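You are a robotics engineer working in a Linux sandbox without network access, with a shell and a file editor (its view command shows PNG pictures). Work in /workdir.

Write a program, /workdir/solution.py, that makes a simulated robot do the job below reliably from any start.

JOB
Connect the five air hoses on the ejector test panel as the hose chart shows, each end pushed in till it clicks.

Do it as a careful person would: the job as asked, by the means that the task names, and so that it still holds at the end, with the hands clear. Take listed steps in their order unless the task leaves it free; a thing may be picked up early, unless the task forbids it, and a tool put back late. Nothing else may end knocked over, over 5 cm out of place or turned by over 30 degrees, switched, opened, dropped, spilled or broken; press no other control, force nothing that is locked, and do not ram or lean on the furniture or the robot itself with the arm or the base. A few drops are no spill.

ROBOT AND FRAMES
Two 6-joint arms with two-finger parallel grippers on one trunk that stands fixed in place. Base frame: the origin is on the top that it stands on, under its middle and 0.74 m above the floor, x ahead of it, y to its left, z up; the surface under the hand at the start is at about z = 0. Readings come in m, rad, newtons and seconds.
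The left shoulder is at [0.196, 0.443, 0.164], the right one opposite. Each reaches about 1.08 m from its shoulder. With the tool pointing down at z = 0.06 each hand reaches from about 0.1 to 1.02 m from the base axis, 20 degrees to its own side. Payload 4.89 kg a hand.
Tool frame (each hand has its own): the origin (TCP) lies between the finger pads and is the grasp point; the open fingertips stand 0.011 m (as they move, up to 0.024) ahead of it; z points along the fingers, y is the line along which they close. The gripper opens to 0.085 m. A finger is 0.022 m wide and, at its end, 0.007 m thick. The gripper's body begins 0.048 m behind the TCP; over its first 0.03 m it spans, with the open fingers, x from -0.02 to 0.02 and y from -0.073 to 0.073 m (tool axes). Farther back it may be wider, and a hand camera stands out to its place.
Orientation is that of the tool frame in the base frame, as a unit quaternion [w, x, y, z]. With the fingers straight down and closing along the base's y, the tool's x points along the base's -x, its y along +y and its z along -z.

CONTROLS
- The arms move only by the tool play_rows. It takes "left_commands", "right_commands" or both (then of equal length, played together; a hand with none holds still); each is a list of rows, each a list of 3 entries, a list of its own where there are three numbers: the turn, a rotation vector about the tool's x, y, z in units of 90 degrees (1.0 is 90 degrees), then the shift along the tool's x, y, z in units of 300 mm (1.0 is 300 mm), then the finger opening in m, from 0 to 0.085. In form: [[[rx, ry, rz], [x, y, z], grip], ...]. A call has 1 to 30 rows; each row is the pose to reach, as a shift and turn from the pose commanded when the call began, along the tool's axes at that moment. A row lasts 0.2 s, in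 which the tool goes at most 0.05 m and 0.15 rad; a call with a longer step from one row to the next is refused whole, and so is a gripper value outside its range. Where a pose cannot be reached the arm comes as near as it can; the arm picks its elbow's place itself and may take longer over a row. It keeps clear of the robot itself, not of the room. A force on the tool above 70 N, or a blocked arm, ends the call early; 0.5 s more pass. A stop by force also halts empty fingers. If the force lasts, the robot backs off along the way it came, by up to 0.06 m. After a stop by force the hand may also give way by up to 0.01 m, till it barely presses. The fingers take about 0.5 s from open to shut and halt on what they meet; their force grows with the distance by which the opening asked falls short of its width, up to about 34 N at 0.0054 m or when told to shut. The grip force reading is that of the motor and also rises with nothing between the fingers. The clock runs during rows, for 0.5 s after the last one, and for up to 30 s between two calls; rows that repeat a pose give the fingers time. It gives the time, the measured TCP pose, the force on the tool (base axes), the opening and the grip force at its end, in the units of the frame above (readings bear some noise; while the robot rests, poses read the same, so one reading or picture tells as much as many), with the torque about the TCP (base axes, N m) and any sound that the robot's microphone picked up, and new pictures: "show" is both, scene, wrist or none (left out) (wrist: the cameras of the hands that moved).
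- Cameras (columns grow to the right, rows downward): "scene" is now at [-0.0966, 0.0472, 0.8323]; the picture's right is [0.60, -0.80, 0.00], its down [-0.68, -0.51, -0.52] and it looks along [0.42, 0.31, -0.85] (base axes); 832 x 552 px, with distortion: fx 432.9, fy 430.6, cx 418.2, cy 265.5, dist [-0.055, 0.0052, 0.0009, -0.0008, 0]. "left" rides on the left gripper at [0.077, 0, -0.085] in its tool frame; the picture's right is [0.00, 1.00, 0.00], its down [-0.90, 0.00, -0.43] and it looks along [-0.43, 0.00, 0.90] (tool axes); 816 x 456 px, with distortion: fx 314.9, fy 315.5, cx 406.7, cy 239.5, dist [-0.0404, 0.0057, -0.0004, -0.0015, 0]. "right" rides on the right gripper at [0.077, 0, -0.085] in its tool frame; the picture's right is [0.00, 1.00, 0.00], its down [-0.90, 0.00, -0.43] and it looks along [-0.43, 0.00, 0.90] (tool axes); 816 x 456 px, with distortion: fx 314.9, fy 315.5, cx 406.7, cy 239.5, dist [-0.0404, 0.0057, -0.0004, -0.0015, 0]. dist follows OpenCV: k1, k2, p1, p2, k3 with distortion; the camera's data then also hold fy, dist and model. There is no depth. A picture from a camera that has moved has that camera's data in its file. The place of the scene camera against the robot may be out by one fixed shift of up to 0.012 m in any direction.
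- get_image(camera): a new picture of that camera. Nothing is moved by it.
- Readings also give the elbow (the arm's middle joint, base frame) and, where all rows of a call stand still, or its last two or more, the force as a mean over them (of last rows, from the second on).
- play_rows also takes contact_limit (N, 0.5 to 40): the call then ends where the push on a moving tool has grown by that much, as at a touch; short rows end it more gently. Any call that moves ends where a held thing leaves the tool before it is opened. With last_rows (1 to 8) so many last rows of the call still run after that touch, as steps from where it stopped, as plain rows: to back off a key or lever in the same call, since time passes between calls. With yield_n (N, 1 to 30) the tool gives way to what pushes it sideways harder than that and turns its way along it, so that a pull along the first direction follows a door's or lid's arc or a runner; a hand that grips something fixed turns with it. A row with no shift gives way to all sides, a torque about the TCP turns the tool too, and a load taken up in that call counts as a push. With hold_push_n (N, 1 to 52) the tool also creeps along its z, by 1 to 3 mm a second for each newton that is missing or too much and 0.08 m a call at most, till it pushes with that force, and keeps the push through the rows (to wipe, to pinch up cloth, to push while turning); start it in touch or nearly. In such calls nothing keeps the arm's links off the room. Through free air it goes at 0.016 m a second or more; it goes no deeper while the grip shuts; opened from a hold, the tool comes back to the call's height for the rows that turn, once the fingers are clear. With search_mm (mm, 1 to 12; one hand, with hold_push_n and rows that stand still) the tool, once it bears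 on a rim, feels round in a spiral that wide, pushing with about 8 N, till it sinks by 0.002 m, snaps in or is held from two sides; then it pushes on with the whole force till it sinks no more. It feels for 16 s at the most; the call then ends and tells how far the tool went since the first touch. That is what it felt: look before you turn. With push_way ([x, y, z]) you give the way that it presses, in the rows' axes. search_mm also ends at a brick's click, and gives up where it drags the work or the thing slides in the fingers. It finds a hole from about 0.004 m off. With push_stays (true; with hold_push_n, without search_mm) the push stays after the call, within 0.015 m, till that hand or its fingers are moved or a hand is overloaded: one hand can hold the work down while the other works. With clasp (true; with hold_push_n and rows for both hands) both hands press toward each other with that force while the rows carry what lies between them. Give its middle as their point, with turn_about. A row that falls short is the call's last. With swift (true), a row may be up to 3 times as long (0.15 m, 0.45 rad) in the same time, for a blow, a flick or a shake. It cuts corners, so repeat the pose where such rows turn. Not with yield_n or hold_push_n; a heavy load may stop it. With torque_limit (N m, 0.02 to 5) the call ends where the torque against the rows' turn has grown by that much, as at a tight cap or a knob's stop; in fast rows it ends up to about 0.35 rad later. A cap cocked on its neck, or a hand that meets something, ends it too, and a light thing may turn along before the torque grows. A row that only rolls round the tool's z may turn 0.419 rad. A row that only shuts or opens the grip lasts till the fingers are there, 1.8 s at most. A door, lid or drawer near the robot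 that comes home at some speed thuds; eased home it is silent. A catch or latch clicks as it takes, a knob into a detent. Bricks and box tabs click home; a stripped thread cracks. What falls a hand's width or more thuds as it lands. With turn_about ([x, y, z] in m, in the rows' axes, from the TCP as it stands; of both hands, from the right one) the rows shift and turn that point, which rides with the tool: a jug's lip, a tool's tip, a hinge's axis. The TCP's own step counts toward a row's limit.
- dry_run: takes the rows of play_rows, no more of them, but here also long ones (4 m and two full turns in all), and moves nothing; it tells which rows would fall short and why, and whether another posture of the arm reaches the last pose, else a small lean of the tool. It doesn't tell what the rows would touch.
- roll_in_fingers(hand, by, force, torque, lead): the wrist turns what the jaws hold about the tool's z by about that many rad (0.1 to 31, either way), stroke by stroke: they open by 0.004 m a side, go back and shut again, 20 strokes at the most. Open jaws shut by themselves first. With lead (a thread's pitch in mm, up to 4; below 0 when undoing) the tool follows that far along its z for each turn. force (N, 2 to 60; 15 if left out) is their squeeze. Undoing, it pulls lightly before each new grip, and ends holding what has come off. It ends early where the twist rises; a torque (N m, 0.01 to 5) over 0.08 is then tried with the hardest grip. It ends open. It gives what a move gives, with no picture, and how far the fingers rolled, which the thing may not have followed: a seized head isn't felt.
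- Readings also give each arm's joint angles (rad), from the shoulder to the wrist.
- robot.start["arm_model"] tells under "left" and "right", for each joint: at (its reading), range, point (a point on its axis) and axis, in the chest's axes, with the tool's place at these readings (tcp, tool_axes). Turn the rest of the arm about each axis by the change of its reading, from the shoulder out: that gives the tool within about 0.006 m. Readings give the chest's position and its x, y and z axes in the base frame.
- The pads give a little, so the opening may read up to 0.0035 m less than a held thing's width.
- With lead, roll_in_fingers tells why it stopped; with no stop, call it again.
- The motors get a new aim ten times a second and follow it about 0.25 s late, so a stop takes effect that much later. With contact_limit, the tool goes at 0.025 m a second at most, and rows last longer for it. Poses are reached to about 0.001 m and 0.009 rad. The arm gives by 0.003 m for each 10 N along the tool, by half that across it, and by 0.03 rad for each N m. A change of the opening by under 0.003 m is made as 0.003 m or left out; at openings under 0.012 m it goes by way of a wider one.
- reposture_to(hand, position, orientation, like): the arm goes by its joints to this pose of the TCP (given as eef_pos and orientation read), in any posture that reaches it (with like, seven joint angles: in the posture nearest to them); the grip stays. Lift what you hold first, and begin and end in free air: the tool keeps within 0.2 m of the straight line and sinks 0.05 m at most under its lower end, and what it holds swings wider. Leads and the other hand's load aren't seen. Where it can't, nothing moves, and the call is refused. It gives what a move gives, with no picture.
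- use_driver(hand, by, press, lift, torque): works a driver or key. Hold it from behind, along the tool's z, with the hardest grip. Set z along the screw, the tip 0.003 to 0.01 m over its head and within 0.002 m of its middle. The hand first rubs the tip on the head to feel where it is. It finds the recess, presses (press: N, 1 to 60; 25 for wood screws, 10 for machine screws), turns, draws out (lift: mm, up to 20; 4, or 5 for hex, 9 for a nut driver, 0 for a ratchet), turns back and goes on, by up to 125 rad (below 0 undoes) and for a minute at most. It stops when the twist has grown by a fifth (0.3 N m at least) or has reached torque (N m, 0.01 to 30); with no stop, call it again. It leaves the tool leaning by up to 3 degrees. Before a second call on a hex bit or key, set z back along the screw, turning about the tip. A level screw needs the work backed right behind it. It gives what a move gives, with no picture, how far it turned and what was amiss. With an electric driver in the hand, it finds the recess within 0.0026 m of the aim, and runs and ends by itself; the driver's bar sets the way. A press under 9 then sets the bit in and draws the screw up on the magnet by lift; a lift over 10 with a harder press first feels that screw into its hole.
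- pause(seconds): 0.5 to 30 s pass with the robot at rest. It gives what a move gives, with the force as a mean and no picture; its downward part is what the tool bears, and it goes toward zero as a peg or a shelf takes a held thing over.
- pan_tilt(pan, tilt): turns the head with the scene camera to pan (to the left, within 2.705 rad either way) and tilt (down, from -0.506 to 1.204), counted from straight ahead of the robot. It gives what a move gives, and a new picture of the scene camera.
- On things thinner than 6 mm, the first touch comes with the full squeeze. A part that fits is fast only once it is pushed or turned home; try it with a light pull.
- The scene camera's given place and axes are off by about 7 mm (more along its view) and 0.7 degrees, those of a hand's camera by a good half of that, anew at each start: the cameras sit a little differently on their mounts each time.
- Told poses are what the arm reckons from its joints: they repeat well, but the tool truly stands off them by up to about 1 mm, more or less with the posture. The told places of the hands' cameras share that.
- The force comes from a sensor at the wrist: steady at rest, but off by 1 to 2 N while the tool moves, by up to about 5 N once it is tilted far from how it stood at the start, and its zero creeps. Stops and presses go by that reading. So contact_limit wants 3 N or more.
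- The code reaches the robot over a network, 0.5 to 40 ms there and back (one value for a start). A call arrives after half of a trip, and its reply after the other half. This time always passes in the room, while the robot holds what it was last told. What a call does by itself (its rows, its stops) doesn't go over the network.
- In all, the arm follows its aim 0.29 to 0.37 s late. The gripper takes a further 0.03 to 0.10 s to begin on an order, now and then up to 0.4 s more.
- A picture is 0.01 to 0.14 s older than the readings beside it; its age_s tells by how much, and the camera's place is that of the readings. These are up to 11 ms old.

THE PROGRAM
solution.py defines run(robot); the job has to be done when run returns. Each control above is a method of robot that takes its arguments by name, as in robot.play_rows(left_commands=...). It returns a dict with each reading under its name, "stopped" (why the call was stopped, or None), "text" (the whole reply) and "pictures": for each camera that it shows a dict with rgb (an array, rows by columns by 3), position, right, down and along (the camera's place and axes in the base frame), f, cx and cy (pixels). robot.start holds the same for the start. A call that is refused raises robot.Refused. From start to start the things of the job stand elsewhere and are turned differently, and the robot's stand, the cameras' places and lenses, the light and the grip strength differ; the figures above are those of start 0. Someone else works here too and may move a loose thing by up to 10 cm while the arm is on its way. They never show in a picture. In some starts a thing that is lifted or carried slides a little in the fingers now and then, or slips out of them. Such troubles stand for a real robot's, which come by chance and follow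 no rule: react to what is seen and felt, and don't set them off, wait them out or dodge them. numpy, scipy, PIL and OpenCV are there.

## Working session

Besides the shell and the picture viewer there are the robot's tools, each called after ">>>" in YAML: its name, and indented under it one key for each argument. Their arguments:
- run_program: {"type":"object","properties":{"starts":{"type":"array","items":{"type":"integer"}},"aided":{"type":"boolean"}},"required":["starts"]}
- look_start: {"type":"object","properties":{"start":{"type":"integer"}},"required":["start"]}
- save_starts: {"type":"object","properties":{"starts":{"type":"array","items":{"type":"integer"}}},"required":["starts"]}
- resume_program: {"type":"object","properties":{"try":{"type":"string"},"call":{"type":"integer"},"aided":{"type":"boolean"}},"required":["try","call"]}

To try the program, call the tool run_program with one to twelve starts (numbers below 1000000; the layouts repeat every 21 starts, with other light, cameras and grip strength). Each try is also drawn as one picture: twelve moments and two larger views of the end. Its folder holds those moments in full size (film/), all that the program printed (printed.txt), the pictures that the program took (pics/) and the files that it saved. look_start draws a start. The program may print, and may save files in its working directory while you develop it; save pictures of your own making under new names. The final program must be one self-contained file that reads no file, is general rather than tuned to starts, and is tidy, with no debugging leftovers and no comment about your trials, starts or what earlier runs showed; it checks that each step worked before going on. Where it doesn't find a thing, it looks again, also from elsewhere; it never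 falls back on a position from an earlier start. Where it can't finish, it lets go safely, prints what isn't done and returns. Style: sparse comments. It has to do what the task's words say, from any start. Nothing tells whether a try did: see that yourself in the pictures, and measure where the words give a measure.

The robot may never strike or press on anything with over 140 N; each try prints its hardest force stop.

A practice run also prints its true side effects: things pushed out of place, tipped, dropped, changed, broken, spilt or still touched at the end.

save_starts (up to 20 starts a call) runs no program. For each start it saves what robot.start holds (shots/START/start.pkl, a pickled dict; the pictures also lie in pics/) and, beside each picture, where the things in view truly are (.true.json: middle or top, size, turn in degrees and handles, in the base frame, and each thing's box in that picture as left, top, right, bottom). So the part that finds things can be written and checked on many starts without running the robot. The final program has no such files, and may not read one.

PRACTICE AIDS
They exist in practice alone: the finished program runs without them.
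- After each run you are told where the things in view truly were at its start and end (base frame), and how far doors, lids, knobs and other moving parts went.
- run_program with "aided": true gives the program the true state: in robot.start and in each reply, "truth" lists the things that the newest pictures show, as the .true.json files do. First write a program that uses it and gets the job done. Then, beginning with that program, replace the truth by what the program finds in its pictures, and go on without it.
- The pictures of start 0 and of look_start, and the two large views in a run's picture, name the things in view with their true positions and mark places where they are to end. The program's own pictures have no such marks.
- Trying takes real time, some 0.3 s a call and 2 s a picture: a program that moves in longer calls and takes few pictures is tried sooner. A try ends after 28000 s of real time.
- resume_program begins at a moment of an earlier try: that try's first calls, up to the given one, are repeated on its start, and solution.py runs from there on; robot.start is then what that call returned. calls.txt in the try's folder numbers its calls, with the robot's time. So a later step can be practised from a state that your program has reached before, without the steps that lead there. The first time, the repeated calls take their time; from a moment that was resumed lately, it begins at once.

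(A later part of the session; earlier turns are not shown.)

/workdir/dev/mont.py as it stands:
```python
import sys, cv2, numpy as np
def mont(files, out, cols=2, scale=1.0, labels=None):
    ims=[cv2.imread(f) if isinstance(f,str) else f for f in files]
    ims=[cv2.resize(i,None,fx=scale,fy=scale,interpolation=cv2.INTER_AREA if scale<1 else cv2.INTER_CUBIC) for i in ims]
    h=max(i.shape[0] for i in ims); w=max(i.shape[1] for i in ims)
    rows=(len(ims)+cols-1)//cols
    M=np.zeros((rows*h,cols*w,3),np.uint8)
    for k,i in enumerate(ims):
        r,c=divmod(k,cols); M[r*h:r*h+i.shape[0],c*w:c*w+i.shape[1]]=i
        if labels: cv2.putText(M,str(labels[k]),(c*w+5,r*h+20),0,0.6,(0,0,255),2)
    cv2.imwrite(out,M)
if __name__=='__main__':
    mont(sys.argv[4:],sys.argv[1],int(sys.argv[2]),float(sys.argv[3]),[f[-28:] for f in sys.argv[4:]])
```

```bash
cd /workdir && cat src/a_geom.py src/b_arm.py
```

```text
"""Connects the five air hoses of the ejector test panel, with the left arm and its camera."""
import itertools

import cv2
import numpy as np
from scipy import ndimage
from scipy.optimize import least_squares
from scipy.spatial import cKDTree
from scipy.spatial.transform import Rotation

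UP = np.array([0.0, 0.0, 1.0])

# The panel's frame lies on the table under port P, x toward the chart.
PORTS = {
    "P": (0.0, 0.0, 0.060), "AIR": (0.023, 0.085, 0.0645),
    "1A": (-0.05, 0.024, 0.060), "LEFT OUT": (-0.025, 0.135, 0.054),
    "2A": (-0.05, -0.024, 0.060), "RIGHT OUT": (-0.025, -0.135, 0.054),
    "1B": (-0.1, 0.024, 0.060), "LEFT BACK": (-0.095, 0.135, 0.054),
    "2B": (-0.1, -0.024, 0.060), "RIGHT BACK": (-0.095, -0.135, 0.054),
}

# Places along a hose end, from its middle toward its tip.
TIP, FRONT, CHAMFER, REAR, FERRULE = 0.018, 0.008, -0.016, -0.019, -0.025
SLEEVE_R, HOSE_R, HOSE_LENGTH, HOME_DEPTH = 0.0065, 0.003, 0.222, 0.009


def dot(a, b):
    return (a * b).sum(-1)


def norm(v):
    return np.linalg.norm(v, axis=-1)


def unit(v):
    v = np.asarray(v, float)
    return v / np.maximum(norm(v), 1e-12)[..., None]


def across(v, axis):
    return unit(v - axis * dot(v, axis)[..., None])


def heading(angle):
    return np.stack([np.cos(angle), np.sin(angle), np.zeros_like(angle)], -1)


def azimuth(v):
    return np.arctan2(v[..., 1], v[..., 0])


def wrap(angle):
    return (angle + np.pi) % (2 * np.pi) - np.pi


def rotation(vector):
    return Rotation.from_rotvec(vector).as_matrix()


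def turn_between(R0, R1):
    return Rotation.from_matrix(R0.T @ R1).as_rotvec()


def axes(x, z):
    return np.stack([x, np.cross(z, x), z], -1)


def line(start, end, step=0.02, turn=0.1):
    """Poses from start (left out) to end."""
    (p0, R0), (p1, R1) = start, end
    d = turn_between(R0, R1)
    n = max(1, int(np.ceil(max(norm(p1 - p0) / step, norm(d) / turn))))
    return [(p0 + (p1 - p0) * k / n, R0 @ rotation(d * k / n)) for k in range(1, n + 1)]


def to_segment(points, a, b):
    d = b - a
    t = np.clip(dot(points - a, d) / np.maximum(dot(d, d), 1e-12), 0, 1)
    return norm(points - a - d * t[..., None])


# ---------------------------------------------------------------- the left arm

BASE = np.array([0.06, 0.42, 0.164])
UPPER_ARM, FOREARM, WRIST_SIDE, WRIST, HAND = 0.425, 0.392, 0.134, 0.1, 0.2421
JOINT_LOW = np.array([-2.2, -0.85, 0.3, -1.05, 0.35, -3.0])
JOINT_HIGH = np.array([1.25, 1.7, 2.8, 4.65, 2.8, 3.0])
CAMERA_AT = np.array([0.077, 0.0, -0.085])
CAMERA_LEAN = 0.445
FINGERTIP, FINGER_HALF = 0.024, 0.011


def links(q):
    q = np.asarray(q, float)
    out, side = heading(-q[..., 0]), heading(-q[..., 0] - np.pi / 2)

    def lean(a):
        return out * np.sin(a)[..., None] + UP * np.cos(a)[..., None]

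    elbow = BASE + UPPER_ARM * lean(q[..., 1])
    wrist1 = elbow + FOREARM * lean(q[..., 1] + q[..., 2])
    pitch = q[..., 1] + q[..., 2] - q[..., 3]
    u = lean(pitch + np.pi / 2)
    z = side * np.cos(q[..., 4:5]) - lean(pitch) * np.sin(q[..., 4:5])
    x = np.cross(z, u) * np.sin(q[..., 5:6]) - u * np.cos(q[..., 5:6])
    wrist2 = wrist1 + WRIST_SIDE * side
    return {"side": side, "u": u, "elbow": elbow, "wrist1": wrist1, "wrist2": wrist2,
            "p": wrist2 + WRIST * u + HAND * z, "R": axes(x, z)}


def forward(q):
    parts = links(q)
    return parts["p"], parts["R"]


def inverse(p, R):
    """Joint angles for poses; NaN where a pose is out of reach."""
    x, z = R[..., 0], R[..., 2]
    w = p - HAND * z - BASE
    reach = norm(w[..., :2])
    with np.errstate(invalid="ignore", divide="ignore"):
        yaw = azimuth(w) + np.arcsin(WRIST_SIDE / reach)
        out, side = heading(yaw), heading(yaw - np.pi / 2)
        pitch = np.arctan2(-dot(z, out), -z[..., 2])
        u = out * np.cos(pitch)[..., None] - UP * np.sin(pitch)[..., None]
        v = w - WRIST * u
        bend = np.arccos((dot(v, out) ** 2 + v[..., 2] ** 2 - UPPER_ARM ** 2 - FOREARM ** 2)
                         / (2 * UPPER_ARM * FOREARM))
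        lift = np.arctan2(dot(v, out), v[..., 2]) - np.arctan2(
            FOREARM * np.sin(bend), UPPER_ARM + FOREARM * np.cos(bend))
        q = np.stack([-yaw, lift, bend, wrap(lift + bend - pitch - 1.8) + 1.8,
                      np.arccos(np.clip(dot(z, side), -1, 1)),
                      np.arctan2(dot(x, np.cross(z, u)), -dot(x, u))], -1)
        good = ((q > JOINT_LOW) & (q < JOINT_HIGH)).all(-1) & (reach > 0.175)
    return np.where(good[..., None], q, np.nan)


def hand_balls(opening):
    """Balls (x, y, z, radius) that cover the hand; the first twelve are the pads."""
    h = opening / 2
    tip = FINGERTIP - 0.013 * (max(opening - 0.02, 0) / 0.065) ** 2
    balls = [(x, s * (h + 0.0035), tip - z, 0.0037)
             for z in (0.003, 0.017, 0.033) for s in (-1, 1) for x in (-0.008, 0.008)]
    for s in (-1, 1):
        balls += [(0, s * (h + 0.01), tip - 0.028, 0.01), (0, s * (h + 0.014), tip - 0.046, 0.015),
                  (0, s * (h / 2 + 0.034), -0.04, 0.016), (0, s * 0.052, -0.06, 0.017),
                  (0, s * 0.05, -0.08, 0.016), (0, s * 0.014, -0.045, 0.021), (0, s * 0.02, -0.075, 0.026)]
    balls += [(0, 0, z, 0.041) for z in (-0.11, -0.14, -0.17)]
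    balls += [(0.083, 0, -0.096, 0.021), (0.058, 0, -0.115, 0.014),
              (-0.05, 0, -0.1, 0.021), (-0.05, 0, -0.117, 0.021)]
    return np.array(balls)


def arm_balls(parts):
    side, u, z = parts["side"], parts["u"], parts["R"][..., 2]
    rods = [(parts["p"] - 0.2 * z, parts["p"] - 0.262 * z, 0.046, 3),
            (parts["wrist2"] - 0.025 * u, parts["wrist2"] + 0.06 * u, 0.046, 3),
            (parts["wrist1"] - 0.02 * side, parts["wrist1"] + 0.09 * side, 0.046, 3),
            (parts["wrist1"], parts["elbow"], 0.046, 7),
            (parts["elbow"], parts["elbow"] + 0.15 * side, 0.066, 3)]
    centres = [a + (b - a) * t for a, b, _, n in rods for t in np.linspace(0, 1, n)]
    return np.stack(centres, -2), np.array([r for _, _, r, n in rods for _ in range(n)])


# ---------------------------------------------------------------- the room

# Boxes in the panel's frame: x from, x to, y from, y to, top.
PANEL_BOXES = [
    (-0.156, 0.053, -0.179, 0.179, 0.008), (-0.135, 0.02, -0.048, 0.048, 0.047),
    (-0.138, -0.01, 0.12, 0.15, 0.041), (-0.138, -0.01, -0.15, -0.12, 0.041),
    (-0.14, -0.125, 0.113, 0.157, 0.041), (-0.14, -0.125, -0.157, -0.113, 0.041),
    (0.003, 0.043, 0.065, 0.105, 0.052), (0.04, 0.075, 0.075, 0.095, 0.04),
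]
TRAY_BOX = (-0.3, 0.08, -0.9, -0.495, 0.07)
LEFT_WALL, BACK_WALL = 0.405, 0.39
CHART_FOOT, CHART_HALF, CHART_TOP, CHART_LEAN = 0.172, 0.213, 0.268, 0.6


class Room:
    def __init__(self, origin, yaw=0.0):
        self.origin, self.yaw = np.asarray(origin, float), yaw
        self.R = rotation(UP * yaw)
        self.plugged = {}
        self.hoses = {}

    def place(self, local):
        return self.origin + np.asarray(local) @ self.R.T

    def local(self, points):
        return (points - self.origin) @ self.R

    def port(self, name):
        return self.place(PORTS[name])

    def to_panel(self, points):
        v = self.local(points)
        x, y, z = v[..., 0], v[..., 1], v[..., 2]
        best = np.full(x.shape, 1.0)
        for x0, x1, y0, y1, top in PANEL_BOXES + [TRAY_BOX]:
            dx, dy = np.maximum(x0 - x, x - x1), np.maximum(y0 - y, y - y1)
            best = np.minimum(best, outside(dx, dy, z - top))
        for name, (px, py, top) in PORTS.items():
            r = np.hypot(x - px, y - py)
            best = np.minimum(best, outside(r - 0.0085, z - top))
            if name in self.plugged:
                best = np.minimum(best, outside(r - SLEEVE_R, z - top - 0.034))
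        return best

    def to_walls(self, points):
        v = self.local(points)
        x, y, z = v[..., 0], v[..., 1], v[..., 2]
        face = (CHART_FOOT - x) * np.cos(CHART_LEAN) + z * np.sin(CHART_LEAN)
        chart = np.maximum(outside(face, np.abs(y) - CHART_HALF), z - CHART_TOP)
        mast = outside(np.hypot(points[..., 0] + 0.02, points[..., 1]) - 0.11, points[..., 2] - 0.95)
        return np.minimum.reduce([chart, mast, LEFT_WALL - y, BACK_WALL - x])

    def clearance(self, q, opening):
        """Room to spare, beyond each part's margin, for each row of joint angles."""
        q = np.asarray(q, float)
        result = np.full(q.shape[:-1], -1.0)
        valid = ~np.isnan(q).any(-1)
        if not valid.any():
            return result
        parts = links(q[valid])
        hand = hand_balls(opening)
        arm, arm_radii = arm_balls(parts)
        centres = np.concatenate([parts["p"][:, None] + hand[:, :3] @ parts["R"].swapaxes(1, 2), arm], 1)
        radii = np.r_[hand[:, 3], arm_radii]
        margin = np.r_[np.full(12, 0.001), np.full(len(hand) - 12, 0.003), np.full(len(arm_radii), 0.01)]
        table = centres[..., 2] - self.origin[2] - radii
        table[:, :12] = np.where(table[:, :12] > -0.0012, 0.05, table[:, :12])
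        spare = np.minimum(np.minimum(self.to_panel(centres), self.to_walls(centres) - 0.005) - radii, table)
        spare = (spare - margin).min(1)
        side, n = parts["side"][:, None], len(hand) + 9
        elbow, far, far_radii = parts["elbow"][:, None], centres[:, :n], radii[:n]
        own = np.minimum.reduce([
            to_segment(far, BASE * [1, 1, 0], BASE + 0.02 * UP) - 0.075,
            to_segment(far, BASE, BASE + 0.15 * side) - 0.065,
            to_segment(far, BASE + 0.138 * side, elbow + 0.138 * side) - 0.052]) - far_radii
        fore = to_segment(centres[:, :len(hand)], elbow, parts["wrist1"][:, None]) - 0.045 - hand[:, 3]
        result[valid] = np.minimum.reduce([spare, own.min(1) - 0.022, fore.min(1) - 0.012])
        return result

    def brushing(self, p, R, opening, skip=()):
        """How deep the hand would push into the known hoses."""
        points = [h for key, h in self.hoses.items() if key not in skip]
        if not points:
            return np.zeros(p.shape[:-1])
        hand = hand_balls(opening)
        centres = p[..., None, :] + hand[:, :3] @ R.swapaxes(-1, -2)
        distance = cKDTree(np.concatenate(points)).query(centres)[0]
        return np.maximum(hand[:, 3] + HOSE_R + 0.004 - distance, 0).max(-1)

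    def route(self, start, goal, opening, floor=0.0):
        """A free path in joint space, with the TCP above floor; None if there is none."""
        slack = min(0.0, *self.clearance(np.array([start, goal]), opening)) - 1e-4
        low = min(floor, forward(start)[0][2], forward(goal)[0][2]) - 0.01

        def free(a, b):
            q = np.linspace(a, b, int(np.abs(b - a).max() / 0.04) + 2)
            p, R = forward(q)
            return (self.clearance(q, opening).min() >= slack and p[:, 2].min() >= low
                    and self.brushing(p, R, opening).max() <= touch)

        touch = self.brushing(*forward(np.array([start, goal])), opening).max() + 0.002
        if free(start, goal):
            return [start, goal]
        random = np.random.default_rng(0)
        for spread in np.linspace(0.1, 0.9, 300):
            vias = [start + (goal - start) * t + random.normal(0, spread, 6) * [0.6, 0.6, 0.6, 1, 0.6, 0.6]
                    for t in ([0.5] if random.random() < 0.5 else [0.2, 0.8])]
            path = [start] + [np.clip(v, JOINT_LOW, JOINT_HIGH) for v in vias] + [goal]
            if all(free(a, b) for a, b in zip(path, path[1:])):
                return path
        return None


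def outside(*gaps):
    """Signed distance from a body, given the signed gaps to its perpendicular faces."""
    return np.sqrt(sum(np.maximum(g, 0) ** 2 for g in gaps)) + np.minimum(np.maximum.reduce(gaps), 0)


def camera_pose(eye, target, away):
    """The tool pose whose camera looks from eye at target, with the fingers toward away."""
    along = unit(np.asarray(target, float) - eye)
    down = across(np.asarray(away, float), along)
    c, s = np.cos(CAMERA_LEAN), np.sin(CAMERA_LEAN)
    R = axes(-along * s - down * c, along * c - down * s)
    return eye - R @ CAMERA_AT, R


# ---------------------------------------------------------------- moving

class Arm:
    def __init__(self, robot, room):
        self.robot, self.room = robot, room
        self.reply = robot.start
        self.aim = self.pose
        self.grip = min(self.width, 0.085)
        self.mount = np.zeros(6)
        self.sounds = []

    @property
    def pose(self):
        w, x, y, z = self.reply["left_orientation"]
        return np.array(self.reply["left_eef_pos"]), Rotation.from_quat([x, y, z, w]).as_matrix()

    @property
    def joints(self):
        return np.delete(self.reply["left_joint angles"], 2)

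    @property
    def width(self):
        return self.reply["left_grip_width"]

    @property
    def force(self):
        return np.array(self.reply.get("left_mean force", self.reply["left_contact_force"]))

    def listen(self, reply):
        self.reply = reply
        self.sounds += [text for text in reply["text"].split("\n") if text.startswith("heard")]

    def play(self, poses, grip=None, hold=0, loaded=False, **options):
        """Runs through poses; False if the arm was stopped or fell short."""
        if grip is not None:
            self.grip = grip
        poses = list(poses) or [self.aim]
        poses += poses[-1:] * hold
        for first in range(0, len(poses), 30):
            part = poses[first:first + 30]
            p0, R0 = self.aim
            rows = [[(turn_between(R0, R) / (np.pi / 2)).tolist(), (R0.T @ (p - p0) / 0.3).tolist(), self.grip]
                    for p, R in part]
            self.listen(self.robot.play_rows(left_commands=rows, **options))
            self.aim = part[-1]
            p, R = self.pose
            astray = norm(p - self.aim[0]) > 0.004 or norm(turn_between(R, self.aim[1])) > 0.025
            if self.reply["stopped"] or (astray and not loaded):
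                self.aim = self.pose
                return False
        return True

    def move(self, p, R=None, step=0.03, turn=0.1, **options):
        return self.play(line(self.aim, (p, self.aim[1] if R is None else R), step, turn), **options)

    def settle(self, p, R):
        """Takes out what is left between the aim and the reached pose."""
        for _ in range(2):
            at, turned = self.pose
            if norm(at - p) < 0.0005 and norm(turn_between(turned, R)) < 0.007:
                break
            self.aim = self.pose
            self.move(p, R, hold=2)

    def travel(self, p, R, floor=0.0, speed=1.0, grip=None, hold=1):
        """Goes to a pose by a free path."""
        goal = inverse(p, R)
        for _ in range(3):
            opening = max(self.width, self.grip if grip is None else grip) if self.grip else self.width
            path = None if np.isnan(goal).any() else self.room.route(self.joints, goal, opening, floor)
            if path is None:
                return False
            q = np.concatenate([np.linspace(a, b, 200) for a, b in zip(path, path[1:])])
            at, turned = forward(q)
            cost = np.maximum.reduce([
                norm(np.diff(at, axis=0)) / 0.042, np.abs(np.diff(q, axis=0)).max(1) / 0.14,
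                Rotation.from_matrix(turned[:-1].swapaxes(1, 2) @ turned[1:]).magnitude() / 0.125]) / speed
            total = np.r_[0, np.cumsum(cost)]
            picks = np.searchsorted(total, np.linspace(0, total[-1], int(total[-1]) + 2)[1:-1])
            if self.play([(at[i], turned[i]) for i in picks] + [(p, R)], grip=grip, hold=hold):
                return True
        return False

    def wait(self, seconds):
        self.listen(self.robot.pause(seconds=seconds))

    def look(self):
        return View(self.robot.get_image(camera="left")["pictures"]["left"], self.mount, self.pose, self.width)
```

```bash
cd /workdir && cat src/c_view.py dev/survey.py
```

```text
# ---------------------------------------------------------------- pictures

class View:
    def __init__(self, picture, mount, pose, opening):
        self.rgb, self.pose, self.opening = picture["rgb"], pose, opening
        self.told = (np.array(picture["position"], float), Rotation.from_matrix(
            np.array([picture["right"], picture["down"], picture["along"]], float).T).as_matrix())
        self.f = picture["f"]
        self.K = np.array([[self.f, 0, picture["cx"]], [0, picture["fy"], picture["cy"]], [0, 0, 1.0]])
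        self.dist = np.array(picture["dist"], float)
        self.gray = cv2.GaussianBlur(self.rgb.astype(np.float32).mean(2), (0, 0), 0.6)
        self.maps = {}
        self.remount(mount)

    def remount(self, mount):
        p, R = self.told
        self.eye, self.R = p + R @ mount[:3], R @ rotation(mount[3:6])

    def depth(self, points):
        return (points - self.eye) @ self.R[:, 2]

    def project(self, points):
        c = (points - self.eye) @ self.R
        z = np.maximum(c[..., 2], 1e-3)
        x, y = np.clip(c[..., 0] / z, -2, 2), np.clip(c[..., 1] / z, -2, 2)
        k1, k2, p1, p2, k3 = self.dist
        r2 = x * x + y * y
        radial = 1 + r2 * (k1 + r2 * (k2 + r2 * k3))
        u = x * radial + 2 * p1 * x * y + p2 * (r2 + 2 * x * x)
        v = y * radial + 2 * p2 * x * y + p1 * (r2 + 2 * y * y)
        return np.stack([self.K[0, 0] * u + self.K[0, 2], self.K[1, 1] * v + self.K[1, 2]], -1)

    def rays(self, pixels):
        flat = cv2.undistortPointsIter(np.asarray(pixels, float).reshape(-1, 1, 2), self.K, self.dist,
                                       None, None, (cv2.TERM_CRITERIA_COUNT, 20, 0)).reshape(-1, 2)
        return unit(np.c_[flat, np.ones(len(flat))] @ self.R.T)


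def sample(image, pixels, beyond=np.nan):
    return ndimage.map_coordinates(image, [pixels[..., 1], pixels[..., 0]], order=1, cval=beyond)


def circle(radius, n=16):
    return radius * heading(np.arange(n) * 2 * np.pi / n)


def port_contrast(view, centres):
    """How much each place looks like a dark bore in a bright ring."""
    ring = sample(view.gray, view.project(centres[..., None, :] + circle(0.0055, 8)), 0.0)
    bore = sample(view.gray, view.project(centres[..., None, :] + circle(0.0012, 3)), 255.0)
    low = np.sort(ring, -1)[..., 1]
    return np.clip((low - bore.mean(-1)) / (low + 20), 0, 0.4) / 0.4


def find_panel(view):
    """The room whose ports match the picture best, or None."""
    xs, ys = np.arange(0.12, 0.56, 0.001), np.arange(0.14, 0.72, 0.001)
    grid = np.stack(np.meshgrid(xs, ys, [0.0], indexing="ij"), -1)[:, :, 0]
    layers = {top: ndimage.gaussian_filter(ndimage.maximum_filter(port_contrast(view, grid + UP * top), 4), 1)
              for top in {p[2] for p in PORTS.values()}}
    best = (0.0, None)
    for yaw in np.arange(-0.3, 0.301, 0.0125):
        total = sum(ndimage.shift(layers[p[2]], -np.round((rotation(UP * yaw) @ p)[:2] / 0.001), order=0)
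                    for p in PORTS.values())
        i, j = np.unravel_index(total.argmax(), total.shape)
        if total[i, j] > best[0]:
            best = (total[i, j], Room(grid[i, j], yaw))
    return best[1] if best[0] > 5 else None


def find_bore(view, centre, reach):
    """The pixel of the bore within reach of centre, or None."""
    offsets = np.arange(-reach, reach + 1e-6, 0.0005)
    near = centre + np.stack(np.meshgrid(offsets, offsets, [0.0]), -1).reshape(-1, 3)
    contrast = port_contrast(view, near)
    if contrast.max() < 0.6:
        return None
    centre = near[contrast > 0.9 * contrast.max()].mean(0)
    radii, spokes = np.arange(0.001, 0.0056, 0.0001), circle(1.0, 24)
    for _ in range(3):
        profile = sample(view.gray, view.project(centre + spokes[:, None] * radii[:, None]))
        if np.isnan(profile).any():
            return None
        dark, bright = profile[:, :4].mean(), profile[:, -8:].mean(1, keepdims=True)
        edge = radii[0] + 0.0001 * np.clip(2.5 - 4 * (profile - dark) / np.maximum(bright - dark, 1), 0, 1).sum(1)
        shift = 2 * (spokes * edge[:, None]).mean(0)
        centre = centre + shift
    return view.project(centre) if np.std(edge - spokes @ shift) < 0.0003 else None


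def calibrate(views, room):
    """Fits the camera's mount and the panel's place to the ports in all views."""
    x = np.r_[np.zeros(6), room.origin, room.yaw]
    for reach in (0.009, 0.003):
        seen = [(view, name, find_bore(view, room.port(name), reach)) for view in views for name in PORTS]
        seen = [s for s in seen if s[2] is not None]
        if len(seen) < 20:
            return None

        def misfit(x):
            trial = Room(x[6:9], x[9])
            for view in views:
                view.remount(x[:6])
            errors = [view.project(trial.port(name)) - pixel for view, name, pixel in seen]
            return np.r_[np.concatenate(errors), x[:3] / 0.02, x[3:6] / 0.03]

        x = least_squares(misfit, x, loss="soft_l1", f_scale=0.4, x_scale=0.001).x
        error, room = np.median(np.abs(misfit(x))), Room(x[6:9], x[9])
    return (x[:6], room) if error < 0.8 else None

def run(robot):
    import pickle
    arm = Arm(robot, Room([0.37, 0.42, 0]))
    def snap(name):
        r = robot.get_image(camera='left')
        pickle.dump((r['pictures']['left'], arm.pose, arm.width, r.get('truth')), open(f'v_{name}.pkl', 'wb'))
        return View(r['pictures']['left'], arm.mount, arm.pose, arm.width)
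    s = robot.start
    p = np.array(s['right_eef_pos']); d = np.diag([-1., 1, -1]) @ (np.array([0.5, -0.3, 0.32]) - p)
    n = int(norm(d) / 0.04) + 1
    robot.play_rows(right_commands=[[[0, 0, 0], list(d * k / n / 0.3), 0.085] for k in range(1, n + 1)])
    print(arm.travel(*camera_pose(np.array([0.3, 0.41, 0.36]), [0.3, 0.41, 0], [1, 0, 0]), floor=0.2, hold=2))
    views = [snap('top')]
    room = find_panel(views[0]); print(room.origin, room.yaw); arm.room = room
    for i, (eye, at, away) in enumerate([((-0.02, 0.17, 0.28), (-0.02, 0.06, 0), (0.7, -0.7, 0)), ((0.09, 0.0, 0.24), (-0.05, 0, 0.05), (0, -1, 0)),
                          ((-0.04, 0.0, 0.22), (-0.04, 0, 0), (1, 0.3, 0)), ((-0.02, -0.17, 0.28), (-0.02, -0.06, 0), (0.3, 1, 0))]):
        ok = arm.travel(*camera_pose(room.place(eye), room.place(at), away), floor=0.15, hold=2); print(i, ok, arm.joints)
        views.append(snap(f'c{i}'))
    got = calibrate(views, room)
    arm.mount, arm.room = got; room = arm.room
    print('RESULT', np.round(arm.mount, 4), np.round(room.origin, 4), round(room.yaw, 4))
    for n, eye, at, away in [('r', (0.0, -0.28, 0.33), (0.0, -0.28, 0), (0, 1, 0)), ('chart', (0.0, 0, 0.33), (0.24, 0, 0.1), (1, 0, 0.5)), ('l', (0.0, 0.24, 0.33), (0.0, 0.28, 0), (0, -1, 0))]:
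        ok = arm.travel(*camera_pose(room.place(eye), room.place(at), away), floor=0.15, hold=2); print(n, ok, arm.joints)
        snap(n)
    arm.play([], grip=0, hold=4); print('GRIP', arm.reply['left_gripper_force'], arm.width)
```

View /workdir/start0/pics/000_scene.png

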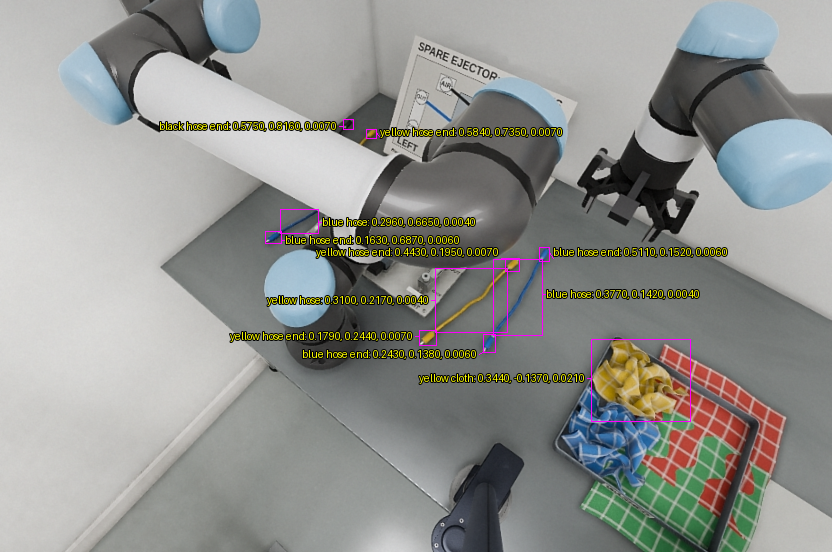

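>>> run_program:
  starts: [0,1,2]
  aided: true

```text
start 0: the program ran to its end; ended at 33 s after 18 calls; force stops 0; side effects: none; picture: runs/010_start0/film.png
truly, at the start (base frame, m): black hose middle [0.442, 0.795, 0.004]; black hose end middle [0.309, 0.78, 0.007], turned -82.0 degrees; black hose end middle [0.575, 0.816, 0.007], turned -82.0 degrees; blue hose middle [0.296, 0.665, 0.004]; blue hose end middle [0.163, 0.687, 0.006], turned -98.0 degrees; blue hose end middle [0.429, 0.649, 0.006], turned -98.0 degrees; yellow hose middle [0.45, 0.725, 0.004]; yellow hose end middle [0.316, 0.721, 0.007], turned -87.0 degrees; yellow hose end middle [0.584, 0.735, 0.007], turned -87.0 degrees; blue hose middle [0.377, 0.142, 0.004]; blue hose end middle [0.243, 0.138, 0.006], turned -87.0 degrees; blue hose end middle [0.511, 0.152, 0.006], turned -87.0 degrees; yellow hose middle [0.31, 0.217, 0.004]; yellow hose end middle [0.179, 0.244, 0.007], turned -100.0 degrees; yellow hose end middle [0.443, 0.195, 0.007], turned -100.0 degrees; yellow cloth middle [0.344, -0.137, 0.021], its own corners [[0.382, -0.096, 0.055], [0.292, -0.062, 0.03], [0.294, -0.196, 0.005], [0.382, -0.23, 0.014]], 29% lying open
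truly, at the end (base frame, m): black hose middle [0.442, 0.795, 0.004]; black hose end middle [0.309, 0.78, 0.007], turned -82.0 degrees; black hose end middle [0.575, 0.816, 0.007], turned -82.0 degrees; blue hose middle [0.296, 0.665, 0.004]; blue hose end middle [0.163, 0.687, 0.006], turned -98.0 degrees; blue hose end middle [0.429, 0.649, 0.006], turned -98.0 degrees; yellow hose middle [0.45, 0.725, 0.004]; yellow hose end middle [0.316, 0.721, 0.007], turned -87.0 degrees; yellow hose end middle [0.584, 0.735, 0.007], turned -87.0 degrees; blue hose middle [0.377, 0.142, 0.004]; blue hose end middle [0.243, 0.138, 0.006], turned -87.0 degrees; blue hose end middle [0.511, 0.152, 0.006], turned -87.0 degrees; yellow hose middle [0.31, 0.217, 0.004]; yellow hose end middle [0.179, 0.244, 0.007], turned -100.0 degrees; yellow hose end middle [0.443, 0.195, 0.007], turned -100.0 degrees; hose chart middle [0.642, 0.452, 0.133], turned -90.0 degrees
True
[0.368 0.453 0.   ] 2.7755575615628914e-16
0 True [-0.71  -0.157  2.094  1.656  1.731 -1.494]
1 True [-0.063  0.089  2.026  1.504  2.056 -1.628]
2 True [-0.515 -0.08   2.239  1.724  1.667 -0.202]
3 True [-0.248 -0.41   2.269  1.721  1.552  1.031]
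RESULT [ 0.0017  0.0004  0.0044 -0.0066 -0.0028 -0.0015] [0.3702 0.4524 0.0011] 0.0015
r True [-0.077 -0.424  2.272  1.81   1.127  1.484]
chart True [-0.52  -0.438  2.201  2.08   1.395 -0.489]
l True [-0.792 -0.312  2.379  2.489  1.957 -2.445]
GRIP 27.5 0.0

start 1: the program ran to its end; ended at 31 s after 18 calls; force stops 0; side effects: none; picture: runs/010_start1/film.png
truly, at the start (base frame, m): black hose middle [0.263, 0.656, 0.005]; black hose end middle [0.151, 0.582, 0.007], turned 123.0 degrees; black hose end middle [0.379, 0.723, 0.008], turned 120.0 degrees; blue hose middle [0.267, 0.654, 0.007]; blue hose end middle [0.158, 0.731, 0.006], turned -126.0 degrees; blue hose end middle [0.386, 0.59, 0.006], turned -117.0 degrees; yellow hose middle [0.343, 0.68, 0.009]; yellow hose end middle [0.214, 0.716, 0.007], turned -110.0 degrees; yellow hose end middle [0.475, 0.655, 0.006], turned -101.0 degrees; blue hose middle [0.499, 0.121, 0.004]; blue hose end middle [0.365, 0.121, 0.006], turned -89.0 degrees; blue hose end middle [0.633, 0.129, 0.006], turned -88.0 degrees; yellow hose middle [0.29, 0.132, 0.004]; yellow hose end middle [0.165, 0.18, 0.007], turned -109.0 degrees; yellow hose end middle [0.417, 0.089, 0.007], turned -109.0 degrees; yellow cloth middle [0.344, -0.187, 0.021], its own corners [[0.382, -0.146, 0.055], [0.292, -0.112, 0.03], [0.294, -0.246, 0.005], [0.382, -0.28, 0.014]], 29% lying open
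truly, at the end (base frame, m): black hose middle [0.263, 0.656, 0.005]; black hose end middle [0.151, 0.582, 0.007], turned 123.0 degrees; black hose end middle [0.379, 0.723, 0.008], turned 120.0 degrees; blue hose middle [0.267, 0.654, 0.007]; blue hose end middle [0.158, 0.731, 0.006], turned -126.0 degrees; blue hose end middle [0.386, 0.59, 0.006], turned -117.0 degrees; yellow hose middle [0.343, 0.68, 0.009]; yellow hose end middle [0.214, 0.716, 0.007], turned -110.0 degrees; yellow hose end middle [0.475, 0.655, 0.006], turned -101.0 degrees; blue hose middle [0.499, 0.121, 0.004]; blue hose end middle [0.365, 0.121, 0.006], turned -89.0 degrees; blue hose end middle [0.633, 0.129, 0.006], turned -88.0 degrees; yellow hose middle [0.29, 0.132, 0.004]; yellow hose end middle [0.165, 0.18, 0.007], turned -109.0 degrees; yellow hose end middle [0.417, 0.089, 0.007], turned -109.0 degrees; yellow cloth middle [0.344, -0.187, 0.021], its own corners [[0.382, -0.146, 0.055], [0.292, -0.112, 0.03], [0.294, -0.246, 0.005], [0.382, -0.28, 0.014]], 29% lying open
True
[0.37  0.401 0.   ] 2.7755575615628914e-16
0 True [-0.599 -0.197  2.121  1.627  1.7   -1.391]
1 True [ 0.045  0.127  1.972  1.443  1.986 -1.527]
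2 True [-0.391 -0.094  2.248  1.714  1.613 -0.087]
3 True [-0.082 -0.361  2.241  1.742  1.531  1.203]
RESULT [ 0.0015  0.0002  0.0057 -0.0007  0.0021  0.0027] [0.3694 0.4026 0.0013] -0.0001
r True [ 0.082 -0.358  2.255  1.934  1.126  1.658]
chart True [-0.372 -0.442  2.206  2.103  1.44  -0.344]
l True [-0.668 -0.377  2.405  2.405  2.004 -2.327]
GRIP 31.6 0.0

start 2: the program ran to its end; ended at 32 s after 18 calls; force stops 0; side effects: none; picture: runs/010_start2/film.png
truly, at the start (base frame, m): black hose middle [0.301, 0.689, 0.007]; black hose end middle [0.203, 0.598, 0.007], turned -41.0 degrees; black hose end middle [0.395, 0.786, 0.007], turned -51.0 degrees; blue hose middle [0.444, 0.633, 0.004]; blue hose end middle [0.311, 0.61, 0.006], turned -79.0 degrees; blue hose end middle [0.575, 0.662, 0.006], turned -79.0 degrees; yellow hose middle [0.342, 0.694, 0.004]; yellow hose end middle [0.21, 0.721, 0.007], turned -100.0 degrees; yellow hose end middle [0.474, 0.675, 0.007], turned -99.0 degrees; blue hose middle [0.406, 0.098, 0.004]; blue hose end middle [0.277, 0.136, 0.006], turned -105.0 degrees; blue hose end middle [0.536, 0.067, 0.006], turned -105.0 degrees; yellow hose middle [0.276, 0.198, 0.004]; yellow hose end middle [0.142, 0.199, 0.007], turned -89.0 degrees; yellow hose end middle [0.41, 0.202, 0.007], turned -89.0 degrees; yellow cloth middle [0.344, -0.187, 0.021], its own corners [[0.382, -0.146, 0.055], [0.292, -0.112, 0.03], [0.294, -0.246, 0.005], [0.382, -0.28, 0.014]], 29% lying open
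truly, at the end (base frame, m): black hose middle [0.301, 0.689, 0.007]; black hose end middle [0.203, 0.598, 0.007], turned -41.0 degrees; black hose end middle [0.395, 0.786, 0.007], turned -51.0 degrees; blue hose middle [0.444, 0.633, 0.004]; blue hose end middle [0.311, 0.61, 0.006], turned -79.0 degrees; blue hose end middle [0.575, 0.662, 0.006], turned -79.0 degrees; yellow hose middle [0.342, 0.694, 0.004]; yellow hose end middle [0.21, 0.721, 0.007], turned -100.0 degrees; yellow hose end middle [0.474, 0.675, 0.007], turned -99.0 degrees; blue hose middle [0.406, 0.098, 0.004]; blue hose end middle [0.277, 0.136, 0.006], turned -105.0 degrees; blue hose end middle [0.536, 0.067, 0.006], turned -105.0 degrees; yellow hose middle [0.276, 0.198, 0.004]; yellow hose end middle [0.142, 0.199, 0.007], turned -89.0 degrees; yellow hose end middle [0.41, 0.202, 0.007], turned -89.0 degrees; yellow cloth middle [0.344, -0.187, 0.021], its own corners [[0.382, -0.146, 0.055], [0.292, -0.112, 0.03], [0.294, -0.246, 0.005], [0.382, -0.28, 0.014]], 29% lying open
True
[0.369 0.401 0.   ] 2.7755575615628914e-16
0 True [-0.599 -0.195  2.122  1.627  1.705 -1.389]
1 True [ 0.049  0.124  1.976  1.447  1.988 -1.531]
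2 True [-0.389 -0.093  2.246  1.71   1.614 -0.089]
3 True [-0.082 -0.367  2.244  1.745  1.529  1.199]
RESULT [ 0.0022  0.0013 -0.0015 -0.0039  0.0015  0.0042] [ 3.711e-01  4.029e-01 -2.000e-04] 0.0006
r True [ 0.082 -0.354  2.257  1.943  1.127  1.658]
chart True [-0.37  -0.435  2.21   2.117  1.443 -0.347]
l True [-0.667 -0.368  2.402  2.402  2.005 -2.314]
GRIP 25.6 0.0
```

```bash
cd /workdir && ls runs/010_start1 runs/010_start1/pics && cat runs/010_start1/calls.txt | cut -c1-200 && python3 dev/mont.py dev/m1.png 2 1 $(ls runs/010_start1/pics/*left.png | tail -8)
```

```text
runs/010_start1:
calls.txt
film
film.png
pics
printed.txt
solution.py
v_c0.pkl
v_c1.pkl
v_c2.pkl
v_c3.pkl
v_chart.pkl
v_l.pkl
v_r.pkl
v_top.pkl

runs/010_start1/pics:
000_left.json
000_left.png
000_right.json
000_right.png
000_scene.json
000_scene.png
003_left.json
003_left.png
006_left.json
006_left.png
008_left.json
008_left.png
011_left.json
011_left.png
013_left.json
013_left.png
016_left.json
016_left.png
018_left.json
018_left.png
021_left.json
021_left.png
1 1.6 s play_rows
2 4.9 s play_rows
3 4.9 s get_image
4 9.0 s play_rows
5 9.0 s get_image
6 11.6 s play_rows
7 11.6 s get_image
8 15.8 s play_rows
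9 15.8 s get_image
10 18.9 s play_rows
11 18.9 s get_image
12 20.9 s play_rows
13 20.9 s get_image
14 25.0 s play_rows
15 25.0 s get_image
16 29.0 s play_rows
17 29.0 s get_image
18 31.2 s play_rows
```

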